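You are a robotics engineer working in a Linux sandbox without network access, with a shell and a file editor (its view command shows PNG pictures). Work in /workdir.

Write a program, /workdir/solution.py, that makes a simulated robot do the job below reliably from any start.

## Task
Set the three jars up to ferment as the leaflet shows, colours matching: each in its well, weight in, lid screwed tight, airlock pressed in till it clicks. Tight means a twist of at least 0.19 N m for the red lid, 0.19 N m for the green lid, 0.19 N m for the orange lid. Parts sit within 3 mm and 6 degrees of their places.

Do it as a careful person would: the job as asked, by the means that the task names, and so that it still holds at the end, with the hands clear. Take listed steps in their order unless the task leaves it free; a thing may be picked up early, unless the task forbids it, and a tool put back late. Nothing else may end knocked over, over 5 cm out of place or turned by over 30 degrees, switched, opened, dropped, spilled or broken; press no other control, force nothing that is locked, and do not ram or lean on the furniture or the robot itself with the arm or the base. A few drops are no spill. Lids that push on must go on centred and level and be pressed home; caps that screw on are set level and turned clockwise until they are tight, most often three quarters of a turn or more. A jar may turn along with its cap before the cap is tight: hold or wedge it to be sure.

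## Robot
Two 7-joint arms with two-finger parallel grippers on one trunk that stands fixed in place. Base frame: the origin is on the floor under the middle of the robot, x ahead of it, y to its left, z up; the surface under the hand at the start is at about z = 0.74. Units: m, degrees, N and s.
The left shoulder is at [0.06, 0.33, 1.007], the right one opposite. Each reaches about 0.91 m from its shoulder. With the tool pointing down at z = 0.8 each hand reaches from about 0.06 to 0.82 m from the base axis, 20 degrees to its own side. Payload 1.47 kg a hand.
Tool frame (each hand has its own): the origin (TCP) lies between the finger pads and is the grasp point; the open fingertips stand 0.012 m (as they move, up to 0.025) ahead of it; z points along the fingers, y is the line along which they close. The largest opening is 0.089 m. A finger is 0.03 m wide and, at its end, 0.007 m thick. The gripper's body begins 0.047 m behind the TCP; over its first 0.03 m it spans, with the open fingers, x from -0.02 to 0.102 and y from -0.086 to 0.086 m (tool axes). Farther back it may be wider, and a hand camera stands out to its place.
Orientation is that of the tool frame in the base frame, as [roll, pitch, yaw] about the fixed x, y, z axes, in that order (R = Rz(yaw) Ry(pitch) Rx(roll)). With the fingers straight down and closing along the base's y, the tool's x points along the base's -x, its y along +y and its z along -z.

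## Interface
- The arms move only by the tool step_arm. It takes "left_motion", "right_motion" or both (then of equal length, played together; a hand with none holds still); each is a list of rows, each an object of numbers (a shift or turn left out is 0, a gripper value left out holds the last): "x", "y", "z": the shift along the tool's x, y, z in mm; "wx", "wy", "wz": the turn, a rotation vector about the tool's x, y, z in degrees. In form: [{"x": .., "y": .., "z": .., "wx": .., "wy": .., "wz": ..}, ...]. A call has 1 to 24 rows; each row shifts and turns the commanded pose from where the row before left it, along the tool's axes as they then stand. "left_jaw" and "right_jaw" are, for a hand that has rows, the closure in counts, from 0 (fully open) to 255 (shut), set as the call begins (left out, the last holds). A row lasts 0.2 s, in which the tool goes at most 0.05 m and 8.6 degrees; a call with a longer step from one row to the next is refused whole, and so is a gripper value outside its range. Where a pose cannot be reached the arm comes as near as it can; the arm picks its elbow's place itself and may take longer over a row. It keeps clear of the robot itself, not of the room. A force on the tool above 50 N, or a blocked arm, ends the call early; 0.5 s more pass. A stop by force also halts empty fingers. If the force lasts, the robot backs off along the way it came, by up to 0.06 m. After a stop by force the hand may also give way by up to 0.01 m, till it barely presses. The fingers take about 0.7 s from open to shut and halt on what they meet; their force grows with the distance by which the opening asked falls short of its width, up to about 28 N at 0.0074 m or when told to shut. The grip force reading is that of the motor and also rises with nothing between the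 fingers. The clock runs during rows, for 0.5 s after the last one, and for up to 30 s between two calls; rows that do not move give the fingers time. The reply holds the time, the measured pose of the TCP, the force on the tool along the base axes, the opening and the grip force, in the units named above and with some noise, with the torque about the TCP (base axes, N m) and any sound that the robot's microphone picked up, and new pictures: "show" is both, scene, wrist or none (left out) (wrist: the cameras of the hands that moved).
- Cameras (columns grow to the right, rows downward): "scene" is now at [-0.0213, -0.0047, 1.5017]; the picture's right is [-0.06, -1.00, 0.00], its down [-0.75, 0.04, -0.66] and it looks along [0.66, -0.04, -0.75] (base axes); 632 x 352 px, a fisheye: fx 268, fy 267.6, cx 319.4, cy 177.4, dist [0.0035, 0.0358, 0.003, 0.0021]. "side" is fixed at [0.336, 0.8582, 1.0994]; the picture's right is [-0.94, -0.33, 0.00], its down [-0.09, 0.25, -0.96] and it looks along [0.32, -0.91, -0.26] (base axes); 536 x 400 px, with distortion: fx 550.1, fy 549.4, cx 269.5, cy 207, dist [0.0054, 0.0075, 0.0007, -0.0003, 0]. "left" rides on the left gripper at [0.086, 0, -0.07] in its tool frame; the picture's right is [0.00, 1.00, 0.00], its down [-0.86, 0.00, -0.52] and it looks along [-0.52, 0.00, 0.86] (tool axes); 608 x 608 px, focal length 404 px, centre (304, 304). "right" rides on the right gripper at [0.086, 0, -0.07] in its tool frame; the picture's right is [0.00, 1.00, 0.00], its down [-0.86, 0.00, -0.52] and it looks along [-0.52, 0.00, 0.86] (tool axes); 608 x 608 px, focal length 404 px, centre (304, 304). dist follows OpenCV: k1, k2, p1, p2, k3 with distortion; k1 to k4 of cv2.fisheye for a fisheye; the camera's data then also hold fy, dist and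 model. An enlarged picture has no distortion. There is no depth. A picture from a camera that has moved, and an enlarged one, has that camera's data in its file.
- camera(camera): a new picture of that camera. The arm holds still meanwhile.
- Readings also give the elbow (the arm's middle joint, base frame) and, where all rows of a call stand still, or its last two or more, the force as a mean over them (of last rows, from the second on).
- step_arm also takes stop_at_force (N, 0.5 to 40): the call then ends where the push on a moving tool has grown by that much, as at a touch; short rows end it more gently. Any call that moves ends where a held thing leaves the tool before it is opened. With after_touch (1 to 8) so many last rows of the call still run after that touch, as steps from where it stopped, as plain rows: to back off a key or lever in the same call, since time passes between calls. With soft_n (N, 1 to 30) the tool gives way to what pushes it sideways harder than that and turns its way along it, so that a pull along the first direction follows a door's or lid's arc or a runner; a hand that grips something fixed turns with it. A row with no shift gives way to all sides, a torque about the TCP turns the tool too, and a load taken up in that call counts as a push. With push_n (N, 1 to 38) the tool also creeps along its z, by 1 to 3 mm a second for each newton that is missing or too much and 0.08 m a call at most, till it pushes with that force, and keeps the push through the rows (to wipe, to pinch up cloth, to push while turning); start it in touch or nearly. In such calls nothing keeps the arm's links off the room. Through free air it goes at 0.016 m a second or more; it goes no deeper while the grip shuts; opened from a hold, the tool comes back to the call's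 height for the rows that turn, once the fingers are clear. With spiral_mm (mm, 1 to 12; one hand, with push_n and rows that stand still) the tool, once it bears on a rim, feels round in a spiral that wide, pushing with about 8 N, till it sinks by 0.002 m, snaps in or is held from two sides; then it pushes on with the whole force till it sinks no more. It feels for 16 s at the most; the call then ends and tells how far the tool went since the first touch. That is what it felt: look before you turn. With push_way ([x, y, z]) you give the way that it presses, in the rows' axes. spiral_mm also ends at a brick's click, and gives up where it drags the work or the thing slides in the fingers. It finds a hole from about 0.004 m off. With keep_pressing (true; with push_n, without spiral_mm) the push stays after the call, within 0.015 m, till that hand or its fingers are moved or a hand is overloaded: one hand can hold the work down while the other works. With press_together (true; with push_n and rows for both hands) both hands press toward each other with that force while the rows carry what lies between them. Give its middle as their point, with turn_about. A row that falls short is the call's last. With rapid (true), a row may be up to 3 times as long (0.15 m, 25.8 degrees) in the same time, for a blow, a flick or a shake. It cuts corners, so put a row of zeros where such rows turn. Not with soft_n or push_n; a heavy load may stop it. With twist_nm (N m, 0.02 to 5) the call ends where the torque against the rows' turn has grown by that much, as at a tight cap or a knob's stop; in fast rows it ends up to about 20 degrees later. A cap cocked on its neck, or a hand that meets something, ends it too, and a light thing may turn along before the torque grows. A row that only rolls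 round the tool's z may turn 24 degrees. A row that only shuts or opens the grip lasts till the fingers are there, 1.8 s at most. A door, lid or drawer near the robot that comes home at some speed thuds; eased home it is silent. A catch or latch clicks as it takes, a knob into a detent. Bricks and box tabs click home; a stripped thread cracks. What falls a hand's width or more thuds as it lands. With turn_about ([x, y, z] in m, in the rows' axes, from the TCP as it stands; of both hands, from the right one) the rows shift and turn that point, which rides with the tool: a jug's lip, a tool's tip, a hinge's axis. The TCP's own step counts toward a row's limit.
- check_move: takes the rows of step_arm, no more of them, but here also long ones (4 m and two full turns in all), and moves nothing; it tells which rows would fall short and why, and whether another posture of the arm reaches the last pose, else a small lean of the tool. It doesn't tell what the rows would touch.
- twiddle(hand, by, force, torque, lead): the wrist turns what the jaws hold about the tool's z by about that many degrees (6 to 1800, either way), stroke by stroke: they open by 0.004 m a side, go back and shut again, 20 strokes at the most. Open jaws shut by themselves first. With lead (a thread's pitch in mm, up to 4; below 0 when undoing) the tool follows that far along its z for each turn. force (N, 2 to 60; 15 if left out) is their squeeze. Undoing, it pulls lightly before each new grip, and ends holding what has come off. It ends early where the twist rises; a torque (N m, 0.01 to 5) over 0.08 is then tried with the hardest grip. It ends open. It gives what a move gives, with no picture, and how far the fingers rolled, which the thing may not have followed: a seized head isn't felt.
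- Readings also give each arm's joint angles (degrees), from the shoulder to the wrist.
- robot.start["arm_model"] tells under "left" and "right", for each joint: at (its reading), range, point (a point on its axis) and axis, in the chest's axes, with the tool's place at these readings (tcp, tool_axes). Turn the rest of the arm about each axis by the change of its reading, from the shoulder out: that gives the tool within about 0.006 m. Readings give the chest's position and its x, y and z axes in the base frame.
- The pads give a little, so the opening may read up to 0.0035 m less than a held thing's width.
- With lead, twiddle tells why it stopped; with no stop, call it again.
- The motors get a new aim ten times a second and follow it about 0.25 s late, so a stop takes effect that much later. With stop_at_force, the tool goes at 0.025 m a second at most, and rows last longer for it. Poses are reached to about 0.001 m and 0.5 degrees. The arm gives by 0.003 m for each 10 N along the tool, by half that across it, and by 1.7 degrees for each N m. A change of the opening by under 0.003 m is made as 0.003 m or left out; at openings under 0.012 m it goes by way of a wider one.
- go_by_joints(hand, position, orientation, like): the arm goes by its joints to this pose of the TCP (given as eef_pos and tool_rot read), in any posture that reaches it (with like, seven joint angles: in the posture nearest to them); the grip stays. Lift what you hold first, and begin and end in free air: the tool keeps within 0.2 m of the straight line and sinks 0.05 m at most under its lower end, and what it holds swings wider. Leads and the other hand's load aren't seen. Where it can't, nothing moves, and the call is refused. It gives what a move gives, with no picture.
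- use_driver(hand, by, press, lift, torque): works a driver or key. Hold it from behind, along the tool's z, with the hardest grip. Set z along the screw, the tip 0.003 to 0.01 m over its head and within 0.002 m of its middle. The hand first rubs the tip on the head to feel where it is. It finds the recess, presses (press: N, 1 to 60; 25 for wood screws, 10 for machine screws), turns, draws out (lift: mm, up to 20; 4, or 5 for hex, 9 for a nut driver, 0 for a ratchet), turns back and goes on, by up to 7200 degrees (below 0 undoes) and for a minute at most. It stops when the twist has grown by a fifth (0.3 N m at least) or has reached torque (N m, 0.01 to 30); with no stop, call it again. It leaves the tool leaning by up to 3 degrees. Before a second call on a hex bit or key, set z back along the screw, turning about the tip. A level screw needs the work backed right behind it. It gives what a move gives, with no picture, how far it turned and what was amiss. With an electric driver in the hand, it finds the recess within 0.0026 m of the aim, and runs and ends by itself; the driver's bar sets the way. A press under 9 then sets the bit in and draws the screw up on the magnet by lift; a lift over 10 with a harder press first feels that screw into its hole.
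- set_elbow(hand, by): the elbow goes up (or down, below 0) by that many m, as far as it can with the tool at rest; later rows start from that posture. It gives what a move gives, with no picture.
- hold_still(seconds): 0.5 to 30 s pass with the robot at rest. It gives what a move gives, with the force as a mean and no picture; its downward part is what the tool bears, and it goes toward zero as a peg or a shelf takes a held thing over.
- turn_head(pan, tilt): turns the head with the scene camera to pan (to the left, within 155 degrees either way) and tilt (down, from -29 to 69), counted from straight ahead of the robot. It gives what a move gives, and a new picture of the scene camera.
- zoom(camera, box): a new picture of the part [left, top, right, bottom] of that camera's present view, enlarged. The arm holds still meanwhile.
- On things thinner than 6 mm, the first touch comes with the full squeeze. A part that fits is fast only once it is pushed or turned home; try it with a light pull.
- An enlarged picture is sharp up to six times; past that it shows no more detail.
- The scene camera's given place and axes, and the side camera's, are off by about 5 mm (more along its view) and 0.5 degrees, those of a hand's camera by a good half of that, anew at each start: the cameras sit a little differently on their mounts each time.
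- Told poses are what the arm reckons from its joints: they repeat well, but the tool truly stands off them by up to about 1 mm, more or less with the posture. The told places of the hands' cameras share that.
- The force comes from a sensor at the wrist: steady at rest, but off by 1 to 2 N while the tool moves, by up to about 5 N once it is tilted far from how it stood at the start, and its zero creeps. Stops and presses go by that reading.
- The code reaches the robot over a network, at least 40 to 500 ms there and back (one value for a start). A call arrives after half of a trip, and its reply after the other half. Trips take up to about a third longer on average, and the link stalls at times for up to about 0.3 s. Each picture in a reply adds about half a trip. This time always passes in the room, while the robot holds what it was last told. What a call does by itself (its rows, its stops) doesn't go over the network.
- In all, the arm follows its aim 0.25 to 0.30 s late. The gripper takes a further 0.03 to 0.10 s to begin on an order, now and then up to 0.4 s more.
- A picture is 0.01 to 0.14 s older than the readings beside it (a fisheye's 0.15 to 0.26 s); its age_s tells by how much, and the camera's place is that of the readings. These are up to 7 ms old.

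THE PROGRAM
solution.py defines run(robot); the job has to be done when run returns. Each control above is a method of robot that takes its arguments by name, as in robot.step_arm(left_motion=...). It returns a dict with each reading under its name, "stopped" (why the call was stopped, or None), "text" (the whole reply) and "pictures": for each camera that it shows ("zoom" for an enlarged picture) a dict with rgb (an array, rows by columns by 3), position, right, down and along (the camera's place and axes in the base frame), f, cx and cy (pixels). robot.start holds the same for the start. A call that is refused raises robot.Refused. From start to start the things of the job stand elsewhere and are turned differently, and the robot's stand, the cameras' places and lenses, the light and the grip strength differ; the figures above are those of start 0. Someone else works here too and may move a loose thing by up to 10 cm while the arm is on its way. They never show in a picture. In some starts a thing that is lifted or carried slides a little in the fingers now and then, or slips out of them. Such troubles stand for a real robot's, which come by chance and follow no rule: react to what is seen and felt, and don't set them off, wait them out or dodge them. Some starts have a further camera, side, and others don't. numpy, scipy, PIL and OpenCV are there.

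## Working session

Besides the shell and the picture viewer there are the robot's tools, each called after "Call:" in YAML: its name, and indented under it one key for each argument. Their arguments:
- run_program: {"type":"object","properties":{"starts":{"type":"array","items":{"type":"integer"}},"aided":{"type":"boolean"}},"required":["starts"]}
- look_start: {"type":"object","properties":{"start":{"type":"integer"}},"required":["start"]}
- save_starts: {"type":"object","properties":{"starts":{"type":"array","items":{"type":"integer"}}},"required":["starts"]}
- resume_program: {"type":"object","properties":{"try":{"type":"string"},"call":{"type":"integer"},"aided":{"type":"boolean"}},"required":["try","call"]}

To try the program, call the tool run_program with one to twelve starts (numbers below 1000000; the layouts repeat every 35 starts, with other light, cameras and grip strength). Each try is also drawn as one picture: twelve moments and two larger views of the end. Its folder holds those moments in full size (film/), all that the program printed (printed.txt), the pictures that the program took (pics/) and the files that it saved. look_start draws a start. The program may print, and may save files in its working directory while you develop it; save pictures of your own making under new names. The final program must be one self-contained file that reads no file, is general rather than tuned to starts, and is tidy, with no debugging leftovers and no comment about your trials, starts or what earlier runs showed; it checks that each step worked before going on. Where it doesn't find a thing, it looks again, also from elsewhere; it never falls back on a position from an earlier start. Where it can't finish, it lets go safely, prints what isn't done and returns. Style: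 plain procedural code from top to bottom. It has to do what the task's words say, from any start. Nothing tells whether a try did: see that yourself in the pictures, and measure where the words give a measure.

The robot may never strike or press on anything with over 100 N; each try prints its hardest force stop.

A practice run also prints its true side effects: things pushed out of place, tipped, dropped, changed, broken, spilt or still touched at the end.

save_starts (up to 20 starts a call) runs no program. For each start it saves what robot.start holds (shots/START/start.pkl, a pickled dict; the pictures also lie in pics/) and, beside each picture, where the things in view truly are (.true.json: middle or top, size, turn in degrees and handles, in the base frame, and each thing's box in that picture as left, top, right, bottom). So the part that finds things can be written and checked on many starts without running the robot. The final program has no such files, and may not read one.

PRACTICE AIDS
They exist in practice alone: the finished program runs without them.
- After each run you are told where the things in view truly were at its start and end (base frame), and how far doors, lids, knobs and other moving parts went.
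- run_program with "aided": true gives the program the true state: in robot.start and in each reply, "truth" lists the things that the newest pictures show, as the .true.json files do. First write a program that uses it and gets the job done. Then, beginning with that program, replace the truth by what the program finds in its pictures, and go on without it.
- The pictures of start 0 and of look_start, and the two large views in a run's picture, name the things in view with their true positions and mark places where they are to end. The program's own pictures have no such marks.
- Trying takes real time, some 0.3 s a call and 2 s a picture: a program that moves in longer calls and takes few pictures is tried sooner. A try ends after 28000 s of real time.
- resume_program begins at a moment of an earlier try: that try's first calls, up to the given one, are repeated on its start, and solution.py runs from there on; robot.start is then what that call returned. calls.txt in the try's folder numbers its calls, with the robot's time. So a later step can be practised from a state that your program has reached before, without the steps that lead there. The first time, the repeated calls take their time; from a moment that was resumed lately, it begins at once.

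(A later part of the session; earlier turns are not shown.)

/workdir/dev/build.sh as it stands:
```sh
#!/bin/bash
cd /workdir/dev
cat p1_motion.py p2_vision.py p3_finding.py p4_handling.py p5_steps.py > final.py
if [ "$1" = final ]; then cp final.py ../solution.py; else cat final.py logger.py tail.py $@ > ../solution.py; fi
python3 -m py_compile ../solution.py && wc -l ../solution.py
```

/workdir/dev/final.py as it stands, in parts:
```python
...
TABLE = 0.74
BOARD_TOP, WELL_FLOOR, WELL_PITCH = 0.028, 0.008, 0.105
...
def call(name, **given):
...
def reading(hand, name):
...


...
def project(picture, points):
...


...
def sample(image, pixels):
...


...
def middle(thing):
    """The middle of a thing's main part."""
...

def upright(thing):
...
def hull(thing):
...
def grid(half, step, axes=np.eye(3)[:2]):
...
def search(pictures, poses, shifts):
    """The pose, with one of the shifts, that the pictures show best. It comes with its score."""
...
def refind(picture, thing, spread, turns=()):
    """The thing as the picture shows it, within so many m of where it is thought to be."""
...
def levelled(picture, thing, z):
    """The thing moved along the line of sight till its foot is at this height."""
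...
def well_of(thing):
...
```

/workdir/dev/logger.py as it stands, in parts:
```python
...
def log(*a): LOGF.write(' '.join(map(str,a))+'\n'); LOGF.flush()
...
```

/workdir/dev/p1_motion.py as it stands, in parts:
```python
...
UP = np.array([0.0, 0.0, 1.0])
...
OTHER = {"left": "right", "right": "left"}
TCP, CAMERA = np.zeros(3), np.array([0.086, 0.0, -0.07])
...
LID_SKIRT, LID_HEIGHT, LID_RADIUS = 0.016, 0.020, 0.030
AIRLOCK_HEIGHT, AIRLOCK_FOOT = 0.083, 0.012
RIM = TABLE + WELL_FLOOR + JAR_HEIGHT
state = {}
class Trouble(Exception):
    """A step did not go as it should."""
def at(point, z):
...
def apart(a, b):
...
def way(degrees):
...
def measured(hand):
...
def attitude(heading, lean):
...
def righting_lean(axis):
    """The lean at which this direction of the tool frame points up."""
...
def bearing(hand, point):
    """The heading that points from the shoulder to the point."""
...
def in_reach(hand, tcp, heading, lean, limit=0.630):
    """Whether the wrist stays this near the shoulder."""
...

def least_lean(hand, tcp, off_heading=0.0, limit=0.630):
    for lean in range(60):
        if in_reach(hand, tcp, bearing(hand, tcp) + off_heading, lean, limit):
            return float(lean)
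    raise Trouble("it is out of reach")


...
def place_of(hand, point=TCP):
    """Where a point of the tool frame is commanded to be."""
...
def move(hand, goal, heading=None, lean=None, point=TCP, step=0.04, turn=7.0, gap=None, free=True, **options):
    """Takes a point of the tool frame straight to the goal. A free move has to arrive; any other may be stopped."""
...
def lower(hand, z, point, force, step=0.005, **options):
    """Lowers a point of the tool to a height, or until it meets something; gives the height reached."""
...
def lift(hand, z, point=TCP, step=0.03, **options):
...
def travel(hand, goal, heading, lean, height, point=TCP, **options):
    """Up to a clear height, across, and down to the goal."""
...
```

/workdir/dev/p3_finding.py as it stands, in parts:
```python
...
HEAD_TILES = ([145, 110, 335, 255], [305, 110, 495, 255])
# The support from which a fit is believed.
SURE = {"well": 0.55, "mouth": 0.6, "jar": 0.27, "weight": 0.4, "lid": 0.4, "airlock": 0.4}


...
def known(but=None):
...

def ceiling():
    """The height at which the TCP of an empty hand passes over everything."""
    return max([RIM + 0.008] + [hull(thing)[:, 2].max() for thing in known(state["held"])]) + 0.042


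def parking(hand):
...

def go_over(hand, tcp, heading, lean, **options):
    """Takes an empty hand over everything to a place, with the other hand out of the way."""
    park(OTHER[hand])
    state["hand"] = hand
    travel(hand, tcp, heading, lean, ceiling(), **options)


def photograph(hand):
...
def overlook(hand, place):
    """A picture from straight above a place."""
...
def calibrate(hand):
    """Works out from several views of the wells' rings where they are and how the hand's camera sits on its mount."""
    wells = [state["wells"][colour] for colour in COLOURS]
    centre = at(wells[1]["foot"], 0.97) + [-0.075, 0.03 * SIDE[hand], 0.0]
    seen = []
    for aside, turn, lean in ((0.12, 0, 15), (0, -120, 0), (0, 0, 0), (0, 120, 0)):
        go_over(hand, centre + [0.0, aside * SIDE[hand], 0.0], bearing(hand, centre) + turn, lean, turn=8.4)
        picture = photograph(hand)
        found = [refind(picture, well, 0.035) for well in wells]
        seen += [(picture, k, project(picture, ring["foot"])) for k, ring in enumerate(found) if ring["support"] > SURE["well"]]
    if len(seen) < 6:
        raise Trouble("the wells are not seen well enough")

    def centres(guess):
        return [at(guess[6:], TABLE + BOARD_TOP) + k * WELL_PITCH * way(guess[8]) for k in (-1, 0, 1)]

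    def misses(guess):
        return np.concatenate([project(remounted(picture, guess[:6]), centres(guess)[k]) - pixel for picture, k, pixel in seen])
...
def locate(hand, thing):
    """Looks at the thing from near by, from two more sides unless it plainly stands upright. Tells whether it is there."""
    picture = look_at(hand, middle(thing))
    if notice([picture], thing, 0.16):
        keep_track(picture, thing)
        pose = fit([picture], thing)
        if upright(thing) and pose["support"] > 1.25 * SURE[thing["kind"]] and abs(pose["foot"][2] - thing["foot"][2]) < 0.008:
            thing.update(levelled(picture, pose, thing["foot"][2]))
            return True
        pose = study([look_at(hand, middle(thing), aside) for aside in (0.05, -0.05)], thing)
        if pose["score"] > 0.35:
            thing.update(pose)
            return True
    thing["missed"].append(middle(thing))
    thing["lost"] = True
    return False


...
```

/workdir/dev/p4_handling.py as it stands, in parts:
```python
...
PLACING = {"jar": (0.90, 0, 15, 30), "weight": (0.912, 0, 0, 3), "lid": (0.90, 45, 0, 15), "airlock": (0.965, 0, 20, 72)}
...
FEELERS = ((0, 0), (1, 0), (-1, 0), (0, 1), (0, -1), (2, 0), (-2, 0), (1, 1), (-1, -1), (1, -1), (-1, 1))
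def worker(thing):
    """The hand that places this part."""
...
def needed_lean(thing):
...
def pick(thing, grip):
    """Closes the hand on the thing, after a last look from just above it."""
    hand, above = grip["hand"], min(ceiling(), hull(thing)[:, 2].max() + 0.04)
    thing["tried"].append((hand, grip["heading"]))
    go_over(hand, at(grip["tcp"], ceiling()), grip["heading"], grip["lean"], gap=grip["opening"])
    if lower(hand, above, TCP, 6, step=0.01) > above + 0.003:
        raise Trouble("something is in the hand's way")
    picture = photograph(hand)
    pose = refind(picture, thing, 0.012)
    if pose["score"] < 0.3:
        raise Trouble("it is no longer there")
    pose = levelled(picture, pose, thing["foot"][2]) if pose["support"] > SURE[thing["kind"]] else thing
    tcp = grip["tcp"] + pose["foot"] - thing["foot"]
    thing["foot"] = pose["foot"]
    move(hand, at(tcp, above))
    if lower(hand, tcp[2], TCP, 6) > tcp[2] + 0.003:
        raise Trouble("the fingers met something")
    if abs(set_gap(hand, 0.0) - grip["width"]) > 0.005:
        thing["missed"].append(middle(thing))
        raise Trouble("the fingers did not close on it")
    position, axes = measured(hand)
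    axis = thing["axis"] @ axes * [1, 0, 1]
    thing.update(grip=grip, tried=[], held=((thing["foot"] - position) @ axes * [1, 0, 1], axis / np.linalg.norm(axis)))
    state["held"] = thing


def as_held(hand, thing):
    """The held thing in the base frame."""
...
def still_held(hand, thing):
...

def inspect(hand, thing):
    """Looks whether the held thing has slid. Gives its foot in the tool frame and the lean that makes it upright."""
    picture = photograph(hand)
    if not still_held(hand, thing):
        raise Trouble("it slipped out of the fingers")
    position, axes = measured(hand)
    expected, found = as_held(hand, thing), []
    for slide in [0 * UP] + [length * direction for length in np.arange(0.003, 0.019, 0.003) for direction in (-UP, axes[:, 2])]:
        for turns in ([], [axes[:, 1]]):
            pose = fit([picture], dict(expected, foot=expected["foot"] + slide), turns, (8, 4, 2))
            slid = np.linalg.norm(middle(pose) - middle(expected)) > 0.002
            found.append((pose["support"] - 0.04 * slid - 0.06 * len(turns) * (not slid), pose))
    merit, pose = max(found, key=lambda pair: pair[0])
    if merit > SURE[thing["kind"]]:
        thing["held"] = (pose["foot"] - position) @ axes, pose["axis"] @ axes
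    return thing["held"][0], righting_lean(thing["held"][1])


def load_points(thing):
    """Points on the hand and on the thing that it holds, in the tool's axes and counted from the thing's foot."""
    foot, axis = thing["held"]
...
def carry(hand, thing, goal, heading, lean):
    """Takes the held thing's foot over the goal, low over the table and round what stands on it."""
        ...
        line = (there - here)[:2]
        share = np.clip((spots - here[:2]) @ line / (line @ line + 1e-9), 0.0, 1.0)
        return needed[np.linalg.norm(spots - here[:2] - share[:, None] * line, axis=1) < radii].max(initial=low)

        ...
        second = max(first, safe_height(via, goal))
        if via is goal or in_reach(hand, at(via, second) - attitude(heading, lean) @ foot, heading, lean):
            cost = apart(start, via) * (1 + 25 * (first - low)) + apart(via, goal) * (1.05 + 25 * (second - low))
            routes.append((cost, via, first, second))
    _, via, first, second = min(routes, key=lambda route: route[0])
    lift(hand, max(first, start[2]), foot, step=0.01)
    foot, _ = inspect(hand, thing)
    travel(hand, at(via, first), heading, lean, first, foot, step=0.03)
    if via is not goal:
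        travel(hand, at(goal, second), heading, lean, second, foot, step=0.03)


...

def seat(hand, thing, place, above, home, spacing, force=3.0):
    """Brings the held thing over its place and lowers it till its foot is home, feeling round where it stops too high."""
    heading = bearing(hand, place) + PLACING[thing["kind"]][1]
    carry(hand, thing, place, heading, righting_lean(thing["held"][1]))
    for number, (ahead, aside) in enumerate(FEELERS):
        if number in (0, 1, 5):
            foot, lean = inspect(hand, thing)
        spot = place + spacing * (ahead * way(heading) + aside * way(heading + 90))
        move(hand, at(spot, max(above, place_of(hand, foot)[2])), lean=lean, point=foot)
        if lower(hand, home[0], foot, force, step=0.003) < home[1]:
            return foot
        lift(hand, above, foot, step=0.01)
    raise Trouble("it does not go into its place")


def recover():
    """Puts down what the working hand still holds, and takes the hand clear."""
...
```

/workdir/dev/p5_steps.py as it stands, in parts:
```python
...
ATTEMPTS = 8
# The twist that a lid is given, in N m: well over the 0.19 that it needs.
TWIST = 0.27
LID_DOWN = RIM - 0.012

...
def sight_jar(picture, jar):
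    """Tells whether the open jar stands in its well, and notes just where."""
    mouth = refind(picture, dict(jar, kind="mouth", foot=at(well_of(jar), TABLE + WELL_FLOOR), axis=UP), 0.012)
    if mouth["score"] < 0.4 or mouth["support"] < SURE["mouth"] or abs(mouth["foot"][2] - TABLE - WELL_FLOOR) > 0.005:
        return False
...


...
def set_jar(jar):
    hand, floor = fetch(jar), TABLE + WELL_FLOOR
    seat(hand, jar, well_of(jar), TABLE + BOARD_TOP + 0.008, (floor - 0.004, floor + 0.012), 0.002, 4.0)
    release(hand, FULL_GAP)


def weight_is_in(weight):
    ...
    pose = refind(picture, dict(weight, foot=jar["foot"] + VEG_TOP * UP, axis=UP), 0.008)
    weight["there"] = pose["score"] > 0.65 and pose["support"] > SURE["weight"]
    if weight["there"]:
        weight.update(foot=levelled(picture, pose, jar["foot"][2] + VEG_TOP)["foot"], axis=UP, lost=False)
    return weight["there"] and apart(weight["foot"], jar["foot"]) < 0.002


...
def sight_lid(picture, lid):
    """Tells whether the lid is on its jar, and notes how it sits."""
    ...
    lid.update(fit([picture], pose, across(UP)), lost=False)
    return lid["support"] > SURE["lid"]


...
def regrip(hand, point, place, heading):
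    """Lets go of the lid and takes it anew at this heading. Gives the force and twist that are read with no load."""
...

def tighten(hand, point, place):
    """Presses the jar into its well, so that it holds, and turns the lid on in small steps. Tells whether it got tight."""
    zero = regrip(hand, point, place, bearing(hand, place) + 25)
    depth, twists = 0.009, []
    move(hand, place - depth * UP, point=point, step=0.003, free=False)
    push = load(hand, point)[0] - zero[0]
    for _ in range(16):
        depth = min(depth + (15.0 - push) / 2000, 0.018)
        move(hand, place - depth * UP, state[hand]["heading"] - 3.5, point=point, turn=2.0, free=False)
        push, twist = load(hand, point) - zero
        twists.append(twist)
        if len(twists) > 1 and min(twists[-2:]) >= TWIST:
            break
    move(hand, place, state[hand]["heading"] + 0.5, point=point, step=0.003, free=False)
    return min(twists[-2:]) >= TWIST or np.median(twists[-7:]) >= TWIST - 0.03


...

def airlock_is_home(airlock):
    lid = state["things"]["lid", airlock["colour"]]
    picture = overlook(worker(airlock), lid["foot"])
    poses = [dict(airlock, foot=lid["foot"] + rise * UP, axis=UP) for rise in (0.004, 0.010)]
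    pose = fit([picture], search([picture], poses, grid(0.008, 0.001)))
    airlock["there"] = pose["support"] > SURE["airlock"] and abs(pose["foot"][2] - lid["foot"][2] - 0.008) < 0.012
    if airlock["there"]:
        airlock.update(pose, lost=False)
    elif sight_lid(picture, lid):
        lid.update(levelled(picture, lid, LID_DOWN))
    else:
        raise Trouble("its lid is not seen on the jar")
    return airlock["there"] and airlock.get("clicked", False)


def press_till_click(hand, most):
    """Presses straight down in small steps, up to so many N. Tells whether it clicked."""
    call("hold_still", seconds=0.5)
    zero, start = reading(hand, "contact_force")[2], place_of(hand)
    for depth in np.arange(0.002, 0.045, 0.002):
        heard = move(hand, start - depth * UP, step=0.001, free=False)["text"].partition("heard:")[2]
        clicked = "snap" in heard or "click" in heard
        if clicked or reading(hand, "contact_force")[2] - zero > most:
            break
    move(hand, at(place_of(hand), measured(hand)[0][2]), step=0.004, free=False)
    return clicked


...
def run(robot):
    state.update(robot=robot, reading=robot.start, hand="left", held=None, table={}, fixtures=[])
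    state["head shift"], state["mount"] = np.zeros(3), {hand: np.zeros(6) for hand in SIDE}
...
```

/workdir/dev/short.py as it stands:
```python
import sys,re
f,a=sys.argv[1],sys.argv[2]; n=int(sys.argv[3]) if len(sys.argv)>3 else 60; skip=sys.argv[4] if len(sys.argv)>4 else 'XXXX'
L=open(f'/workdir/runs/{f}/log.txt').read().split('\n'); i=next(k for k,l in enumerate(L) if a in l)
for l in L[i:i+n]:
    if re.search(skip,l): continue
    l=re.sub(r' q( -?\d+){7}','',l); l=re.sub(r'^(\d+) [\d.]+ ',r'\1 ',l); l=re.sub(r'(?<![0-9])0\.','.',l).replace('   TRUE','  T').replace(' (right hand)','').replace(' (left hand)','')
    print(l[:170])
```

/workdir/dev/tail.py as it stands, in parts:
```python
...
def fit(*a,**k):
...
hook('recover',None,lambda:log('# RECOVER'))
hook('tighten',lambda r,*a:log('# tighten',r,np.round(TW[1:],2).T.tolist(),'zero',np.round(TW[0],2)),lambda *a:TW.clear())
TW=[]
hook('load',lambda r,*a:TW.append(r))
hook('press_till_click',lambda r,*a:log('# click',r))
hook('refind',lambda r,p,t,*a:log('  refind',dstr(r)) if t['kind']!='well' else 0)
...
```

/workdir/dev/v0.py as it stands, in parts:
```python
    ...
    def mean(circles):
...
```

View /workdir/dev/m.png

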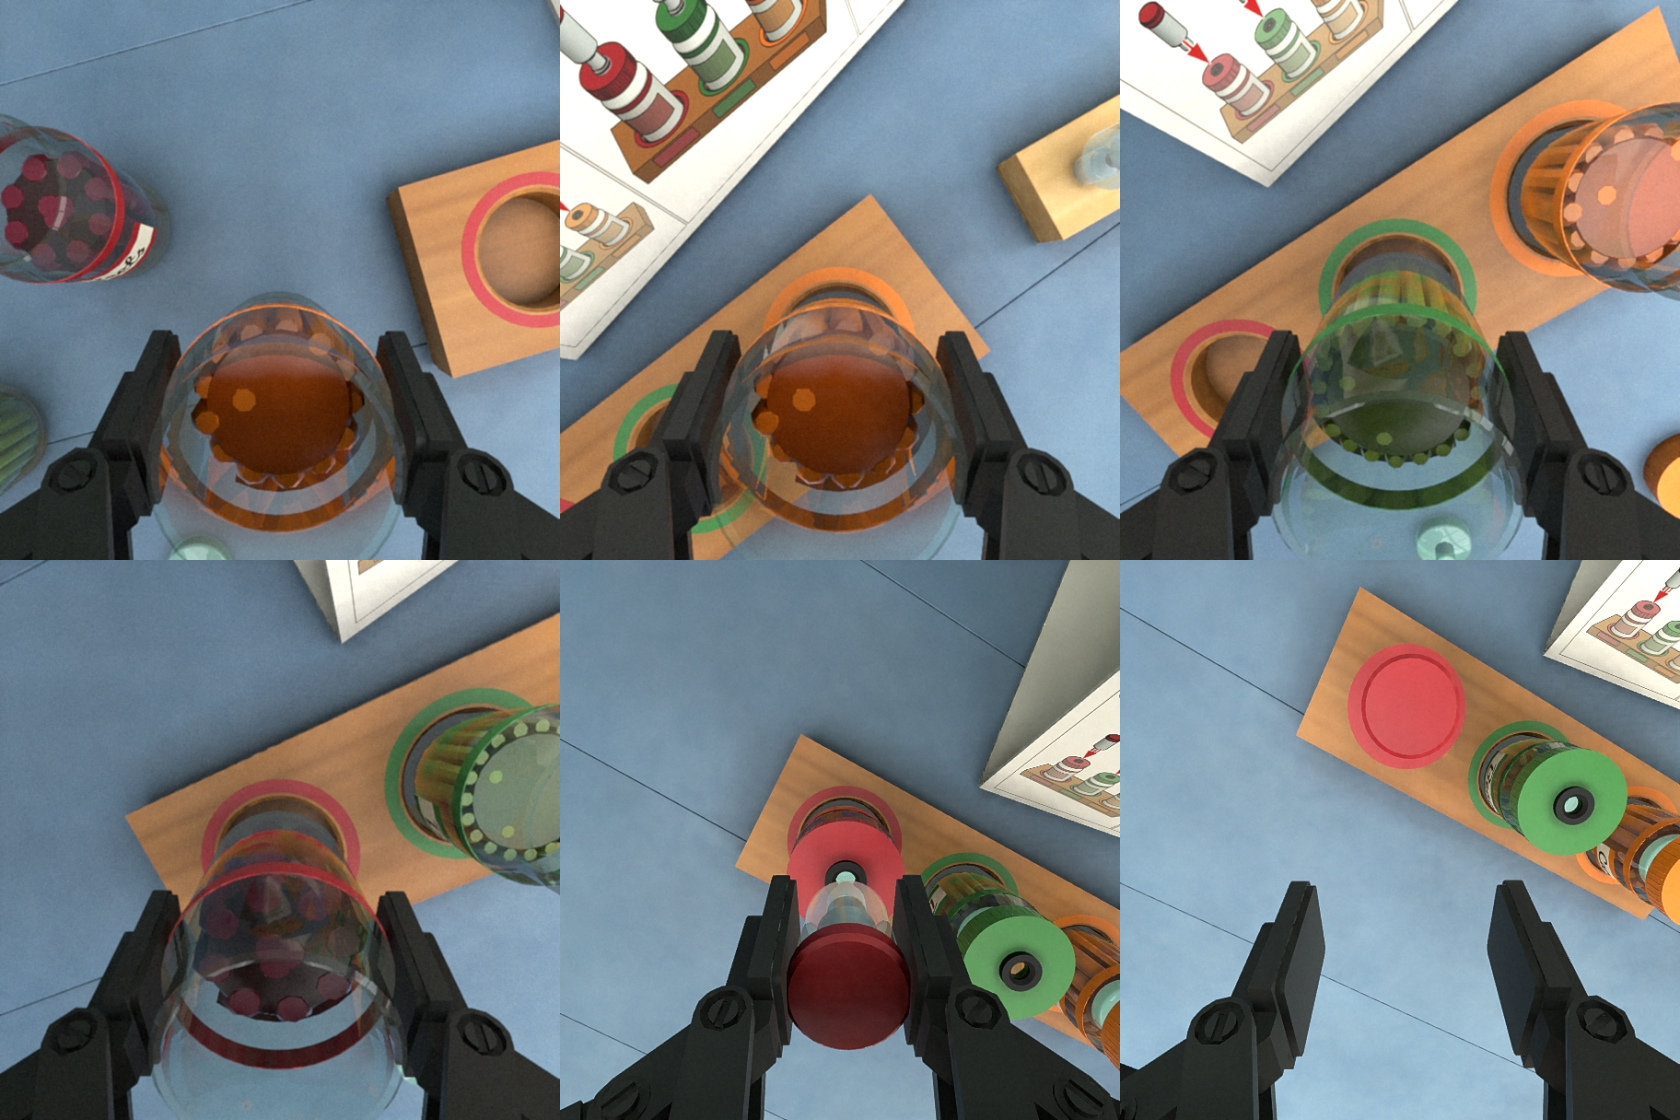

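```bash
cd /workdir/dev; cat > ed.py <<'E'
def rep(f,old,new,n=1):
    s=open('/workdir/dev/'+f).read()
    assert s.count(old)>=1,(f,old[:60])
    assert n!=1 or s.count(old)==1,(f,s.count(old),old[:60])
    open('/workdir/dev/'+f,'w').write(s.replace(old,new))
def repdef(f,name,new):
    import re
    s=open('/workdir/dev/'+f).read()
    i=s.index(f'def {name}('); m=re.search(r'\n\n\n(?=\S)',s[i:]); j=i+m.start() if m else len(s.rstrip('\n'))
    open('/workdir/dev/'+f,'w').write(s[:i]+new.strip('\n')+s[j:])
E
python3 - <<'E'
from ed import *
rep('p1_motion.py','''def least_lean(''','''def way_in_reach(hand, *poses):
    """Whether the straight moves through these poses, each of x, y, z, heading and lean, stay in reach."""
    between = np.concatenate([np.linspace(first, second, 8)[1:] for first, second in zip(poses, poses[1:])])
    return all(in_reach(hand, pose[:3], pose[3], pose[4], 0.640) for pose in between)


def least_lean(''')
rep('p3_finding.py','''# The support from which a fit is believed.
SURE = {"well": 0.55, "mouth": 0.6, "jar": 0.27, "weight": 0.4, "lid": 0.4, "airlock": 0.4}
''','''# The support from which a fit is believed: of a thing that is partly hidden, and of one in plain view.
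LIKELY, SURE = 0.4, 0.6
''')
repdef('p3_finding.py','ceiling','''
def ceiling():
    """The height at which the TCP of an empty hand passes over everything."""
    return max([state["top"]] + [hull(thing)[:, 2].max() for thing in known(state["held"])]) + 0.042
''')
repdef('p3_finding.py','park','''
def fly(hand, tcp, heading, lean, **options):
    """Takes an empty hand over everything to a place, drawing it in on the way where its reach requires that."""
    aim, height = state[hand], ceiling()
    start = np.array([*aim["position"][:2], max(aim["position"][2], height), aim["heading"], aim["lean"]])
    end = np.array([*tcp[:2], max(tcp[2], height), heading, lean])
    via = (start + end) / 2
    if not way_in_reach(hand, start, end):
        for _ in range(5):
            via[:3] -= 0.04 * way(bearing(hand, via))
            if way_in_reach(hand, start, via, end):
                break
        travel(hand, via[:3], via[3], via[4], height, **options)
    travel(hand, tcp, heading, lean, height, **options)


def park(hand):
    if np.linalg.norm(place_of(hand) - parking(hand)) > 0.02:
        fly(hand, parking(hand), bearing(hand, parking(hand)), 0.0, step=0.045)
''')
repdef('p3_finding.py','go_over','''
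def go_over(hand, tcp, heading, lean, **options):
    """Makes this hand the working one, with the other out of the way, and takes it to a place."""
    park(OTHER[hand])
    state["hand"] = hand
    fly(hand, tcp, heading, lean, **options)
''')
rep('p3_finding.py','ring["support"] > SURE["well"]','ring["support"] > SURE')
rep('p3_finding.py','''        if upright(thing) and pose["support"] > 1.25 * SURE[thing["kind"]] and abs(pose["foot"][2] - thing["foot"][2]) < 0.008:
''','''        plain = pose["support"] > (LIKELY if thing["kind"] == "jar" else SURE)
        if plain and upright(thing) and abs(pose["foot"][2] - thing["foot"][2]) < 0.008:
''')
f='p4_handling.py'
rep(f,'if pose["support"] > SURE[thing["kind"]] else thing','if pose["support"] > LIKELY else thing')
rep(f,'''    thing.update(grip=grip, tried=[], held=((thing["foot"] - position) @ axes * [1, 0, 1], axis / np.linalg.norm(axis)))
''','''    thing.update(grip=grip, tried=[], merit=LIKELY)
    thing["held"] = (thing["foot"] - position) @ axes * [1, 0, 1], axis / np.linalg.norm(axis)
''')
repdef(f,'inspect','''
def inspect(hand, thing):
    """Looks whether the held thing has slid. Gives its foot in the tool frame and the lean that makes it upright."""
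    picture = photograph(hand)
    if not still_held(hand, thing):
        raise Trouble("it slipped out of the fingers")
    position, axes = measured(hand)
    expected, found = as_held(hand, thing), []
    slides = [0 * UP] + [length * direction for length in np.arange(0.003, 0.019, 0.003) for direction in (-UP, axes[:, 2])]
    for slide, turns in itertools.product(slides, ([], [axes[:, 1]])):
        pose = fit([picture], dict(expected, foot=expected["foot"] + slide), turns, (8, 4, 2))
        shift = middle(pose) - middle(expected)
        slid = np.linalg.norm(shift) > 0.002
        if np.linalg.norm(shift - slide) < 0.004:
            found.append((pose["support"] - 0.04 * slid - 0.06 * len(turns) * (not slid), slid, pose))
    merit, slid, pose = max(found, key=lambda entry: entry[0], default=(0.0, False, None))
    if merit > (LIKELY if slid else thing["merit"] - 0.05):
        thing.update(held=((pose["foot"] - position) @ axes, pose["axis"] @ axes), merit=merit)
    return thing["held"][0], righting_lean(thing["held"][1])
''')
rep(f,'''        if via is goal or in_reach(hand, at(via, second) - attitude(heading, lean) @ foot, heading, lean):
            cost = apart(start, via) * (1 + 25 * (first - low)) + apart(via, goal) * (1.05 + 25 * (second - low))
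            routes.append((cost, via, first, second))
    _, via, first, second = min(routes, key=lambda route: route[0])
''','''        cost = apart(start, via) * (1 + 25 * (first - low)) + apart(via, goal) * (1.05 + 25 * (second - low))
        routes.append((cost, via, first, second))
    for _, via, first, second in sorted(routes, key=lambda route: route[0]):
        stops = [[*at(place, z) - attitude(heading, lean) @ foot, heading, lean] for place, z in ((via, first), (via, second), (goal, second))]
        if way_in_reach(hand, [*at(start, first) - aim["axes"] @ foot, aim["heading"], aim["lean"]], *stops):
            break
    else:
        raise Trouble("there is no way to carry it")
''')
repdef(f,'seat','''
def seat(hand, thing, place, above, home, spacing, force=3.0):
    """Brings the held thing over its place and lowers it till its foot is home, feeling round where it stops too high."""
    heading, least = bearing(hand, place) + PLACING[thing["kind"]][1], needed_lean(thing)
    carry(hand, thing, place, heading, max(righting_lean(thing["held"][1]), least))
    for number, (ahead, aside) in enumerate(FEELERS):
        if number in (0, 1, 5):
            foot, lean = inspect(hand, thing)
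        spot = place + spacing * (ahead * way(heading) + aside * way(heading + 90))
        move(hand, at(spot, max(above, place_of(hand, foot)[2])), lean=max(lean, least - 3), point=foot)
        reached = lower(hand, home[0], foot, force, step=0.003)
        if reached < home[1]:
            return foot
        lift(hand, max(above, reached + 0.005), foot, step=0.01)
    raise Trouble("it does not go into its place")
''')
f='p5_steps.py'
rep(f,'mouth["support"] < SURE["mouth"]','mouth["support"] < SURE')
rep(f,'(floor - 0.004, floor + 0.012)','(floor - 0.004, floor + 0.016)')
rep(f,'pose["support"] > SURE["weight"]','pose["support"] > LIKELY')
rep(f,'jar["foot"]) < 0.002','jar["foot"]) < 0.0016')
rep(f,'lid["support"] > SURE["lid"]','lid["support"] > LIKELY')
rep(f,'''        if len(twists) > 1 and min(twists[-2:]) >= TWIST:
            break
''','''        tight = sum(twists[-2:]) / 2 >= TWIST
        if tight:
            break
''')
rep(f,'return min(twists[-2:]) >= TWIST or','return tight or')
repdef(f,'airlock_is_home','''
def airlock_is_home(airlock):
    lid = state["things"]["lid", airlock["colour"]]
    state["top"] = LID_DOWN + 0.012 + AIRLOCK_HEIGHT
    picture = overlook(worker(airlock), lid["foot"])
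    hole = project(picture, lid["foot"] + LID_HEIGHT * UP + grid(0.006, 0.001))
    airlock["there"] = sample(picture["shows"][airlock["colour"]], hole[None]).mean() > 0.7
    if airlock["there"]:
        airlock.update(foot=lid["foot"] + 0.004 * UP, axis=UP, lost=False)
    elif sight_lid(picture, lid):
        lid.update(levelled(picture, lid, LID_DOWN))
    else:
        raise Trouble("its lid is not seen on the jar")
    return airlock["there"] and airlock.get("clicked", False)
''')
rep(f,'held=None, table={}','held=None, top=RIM + 0.008, table={}')
E
./build.sh; python3 short.py 014_start2 "red airlock [ 0.7118 -0.3947" 40 '^#|PIC' | cut -c1-120 | sed -n '4,22p'; python3 short.py 014_start2 "picked red lid" 70 '^#|PIC' | cut -c1-140 | sed -n '5,20p;30,48p'
```

```text
1350 ../solution.py
388 r .7182 .0548 .9469 | 179.8 -20.2 30.4 F .2 -.4 .5 T .03 .06 .03 g .0323
390 r .7182 .0548 .9468 | 179.8 -20.2 30.4 F .2 -.5 .5 T .04 .07 .03 g .0323
391 r .7185 .0547 .9234 | 179.7 -20.2 30.4 F .3 -.5 .6 T .03 .07 .03 g .0323
392 hold_still
393 r .7185 .0551 .9223 | 179.8 -20.2 30.4 F .3 -.5 1.7 T .03 .09 .04 g .0323
394 r .7185 .0552 .9222 | 179.8 -20.3 30.4 F .2 -.6 3.7 T .05 .11 .04 g .0323
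395 r .7188 .0552 .9222 | 179.8 -20.4 30.3 F -.2 -.9 5.7 T .01 .17 .04 g .0323
396 r .7189 .0553 .9221 | 179.8 -20.4 30.3 F -1.3 -1.7 8.0 T -.04 .25 .04 g .0323
397 r .7191 .0552 .922 | 179.8 -20.4 30.3 F -1.8 -2.0 9.7 T -.03 .26 .04 g .0323
398 r .7195 .0554 .9219 | 179.8 -20.5 30.3 F -2.0 -2.4 11.5 T -.04 .29 .05 g .0323
399 r .7195 .0555 .9219 | 179.8 -20.7 30.3 F -1.8 -2.6 13.1 T -.07 .26 .05 g .0323
400 r .7199 .0555 .9216 | 179.7 -20.8 30.3 F -1.8 -2.5 14.0 T -.08 .26 .04 g .0323
401 r .7206 .0559 .9217 | 179.7 -20.9 30.3 F -1.9 -2.6 15.6 T -.13 .25 .04 g .0323
402 r .7208 .056 .921 | 179.8 -21.1 30.3 F -2.5 -2.9 16.7 T -.07 .26 .08 g .0323 heard: snap
403 r .7192 .0557 .9211 | 179.7 -20.5 30.4 F 1.6 -.4 -.1 T .1 -.07 .01 g .0323
404 r .7187 .0558 .9215 | -180.0 -20.2 30.3 F .3 -.5 .7 T .04 .06 .04 g .0551
405 r .7189 .0552 .9737 | -180.0 -20.2 30.3 F .2 -.3 1.0 T -.01 .06 .03 g .0551
406 r .6584 .0204 .9758 | 179.9 -12.2 30.3 F .1 -.7 .6 T .1 .04 .02 g .0551
408 r .6585 .0206 .9755 | 179.9 -12.1 30.3 F .3 -.3 .9 T .01 .05 .02 g .0611
178 r .7174 .0514 .8943 | 179.8 -20.2 75.5 F .1 .1 .4 T -.07 .03 .0 g .0601
179 r .7169 .0528 .8768 | 179.8 -20.3 75.5 F .7 1.1 1.1 T -.03 .03 .02 g .0601 stopped in row 8: the force on the tool changed by as much as
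180 r .7169 .0518 .8769 | 179.8 -20.3 75.5 F .0 .1 .4 T -.04 .02 .0 g .0742
181 r .7178 .0503 .8664 | 179.9 -20.2 75.0 F .7 .0 .6 T -.04 .09 .02 g .0742
182 hold_still
183 r .7173 .0507 .8657 | 179.9 -20.1 75.0 F -.7 .1 .6 T -.08 -.04 .0 g .0601
184 r .7173 .0507 .8657 | 179.9 -20.2 75.0 F -2.5 -.7 5.2 T -.15 .02 .01 g .0601
185 r .7164 .0524 .865 | 179.6 -20.1 -14.4 F -2.6 -2.2 4.8 T -.31 .18 .01 g .0601
186 r .7163 .0524 .865 | 179.7 -20.1 -14.5 F -.5 -1.4 .8 T -.25 .05 .0 g .0601
187 r .7162 .0536 .8651 | 179.7 -20.1 -14.5 F .2 .0 .4 T .0 .05 .0 g .0739
188 r .7168 .0517 .8646 | -179.9 -20.1 75.2 F -.1 .3 .3 T -.06 .01 -.02 g .0739
189 hold_still
190 r .7171 .0514 .865 | -180.0 -20.1 75.1 F .1 .2 .4 T -.04 .02 -.01 g .0601
191 r .7172 .0514 .865 | -180.0 -20.1 75.1 F -.9 -.4 4.0 T -.08 .08 .0 g .0601
192 r .7165 .0531 .864 | 179.9 -20.1 -14.6 F -2.2 -2.1 4.0 T -.1 .15 .03 g .0601
193 r .7165 .0532 .864 | 179.9 -20.1 -14.6 F -.3 -1.6 .3 T -.06 .04 .02 g .0601
203 hold_still
204 r .7177 .0522 .8651 | -179.8 -20.0 75.0 F .0 .0 .4 T -.05 .01 .01 g .0601
205 r .7177 .0522 .8651 | -179.8 -20.0 75.0 F -1.1 -.4 4.1 T -.1 .07 .01 g .0601
206 r .7169 .0533 .8642 | 180.0 -20.2 -15.0 F -1.1 -2.0 4.3 T -.02 .13 .03 g .0601
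207 r .7169 .0537 .8643 | 179.8 -20.2 -14.9 F -.1 -1.4 1.0 T -.03 .01 -.02 g .0601
208 r .7166 .0545 .8649 | 179.8 -20.2 -14.9 F .1 .2 .3 T -.04 .03 -.01 g .0742
209 r .7177 .0529 .8661 | 179.7 -19.9 75.1 F .0 .2 .4 T -.04 .01 .0 g .0742
210 hold_still
211 r .7173 .053 .866 | 179.7 -19.9 75.1 F -.6 -.2 .3 T -.03 -.02 .0 g .0601
212 r .7174 .053 .866 | 179.6 -20.0 75.1 F -1.7 -.8 5.0 T -.11 .08 .01 g .0601
213 r .7177 .0524 .865 | 179.8 -20.3 -.6 F 1.6 -1.4 .3 T -.11 -.06 -.03 g .0601 stopped in row 13: the torque grew by the amount asked; the 
214 r .7168 .0529 .8651 | 179.6 -20.6 -.6 F 2.8 -1.1 .5 T -.06 -.17 .0 g .0601
215 r .716 .0538 .8653 | -179.9 -20.0 -.8 F .1 .1 .5 T -.03 .04 -.01 g .0742
216 r .7163 .052 .8651 | 180.0 -20.0 55.5 F -.3 .6 .3 T -.1 -.04 -.02 g .0742
217 hold_still
218 r .7166 .0521 .8655 | -180.0 -20.0 55.3 F -.4 -1.3 .8 T -.04 .0 -.01 g .0601
219 r .7172 .0521 .8656 | -179.9 -20.2 55.3 F -4.1 -3.6 10.2 T -.13 .21 .01 g .0601
220 r .7173 .0527 .8657 | -179.9 -20.2 52.5 F -4.7 -4.4 11.8 T -.01 .14 .28 g .0601
221 r .7175 .0528 .8657 | -179.8 -20.4 49.0 F -5.5 -5.0 14.3 T -.08 .24 .28 g .0601
```

```bash
cd /workdir/dev; python3 - <<'E'
from ed import *
f='p5_steps.py'
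repdef(f,'load','''
def load(hand, point=TCP):
    """The force on the tool, and as a fourth value the twist about the upright line through a point of it."""
    force = reading(hand, "contact_force")
    torque = reading(hand, "wrist_torque") - np.cross(measured(hand)[1] @ point, force)
    return np.append(force, torque[2])
''')
repdef(f,'tighten','''
def tighten(hand, point, place):
    """Presses the jar into its well, so that it holds, and turns the lid on in small steps. Tells whether it got tight."""
    zero = regrip(hand, point, place, bearing(hand, place) + 25)
    move(hand, place - 0.01 * UP, point=point, step=0.003, free=False)
    twists, tight = [], False
    while not tight and len(twists) < 16:
        give = GIVE * ((load(hand, point) - zero)[:3] - HOLD_DOWN * UP)
        goal = np.clip(place_of(hand, point) + give, place - [0.008, 0.008, 0.02], place + 0.008)
        move(hand, goal, state[hand]["heading"] - 3.5, point=point, turn=2.0, free=False)
        twists.append((load(hand, point) - zero)[3])
        tight = sum(twists[-2:]) / 2 >= TWIST
    move(hand, place, state[hand]["heading"] + 0.5, point=point, step=0.003, free=False)
    return tight or np.median(twists[-7:]) >= TWIST - 0.03
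''')
repdef(f,'press_till_click','''
def press_till_click(hand, most):
    """Presses straight down in small steps, up to so many N. Tells whether it clicked."""
    call("hold_still", seconds=0.5)
    zero, force, clicked, floor = load(hand), np.zeros(3), False, place_of(hand)[2] - 0.05
    while not clicked and force[2] < most and place_of(hand)[2] > floor:
        reply = move(hand, place_of(hand) + at(GIVE * force, -0.002), step=0.0015, free=False)
        clicked = any(sound in reply["text"].partition("heard:")[2] for sound in ("snap", "click"))
        force = (load(hand) - zero)[:3]
    move(hand, measured(hand)[0], step=0.004, free=False)
    return clicked
''')
rep(f,'''# The twist that a lid is given, in N m: well over the 0.19 that it needs.
TWIST = 0.27
''','''# The twist that a lid is given, well over the 0.19 N m that it needs, and the push that keeps its jar from turning along.
TWIST, HOLD_DOWN = 0.27, 15.0
# How far the aim of a pushing hand is shifted along x, y and z for each N that is amiss.
GIVE = np.array([0.0003, 0.0003, 0.0005])
''')
rep(f,'''    mouth = refind(picture, dict(jar, kind="mouth", foot=at(well_of(jar), TABLE + WELL_FLOOR), axis=UP), 0.012)
''','''    mouth = refind(picture, dict(jar, kind="mouth", foot=at(well_of(jar), TABLE + WELL_FLOOR), axis=UP), 0.02)
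''')
rep('tail.py',"np.round(TW[1:],2).T.tolist(),'zero',np.round(TW[0],2)","np.round((np.array(TW[2::2])-TW[0])[:,3],2).tolist(),'F',np.round((TW[-1]-TW[0])[:3],1)")
rep('tail.py',"log('# click',r))","log('# click',r,np.round((TW[-1]-TW[0])[:3],1),len(TW)),lambda *a:TW.clear())")
E
./build.sh
```

```text
1348 ../solution.py
```

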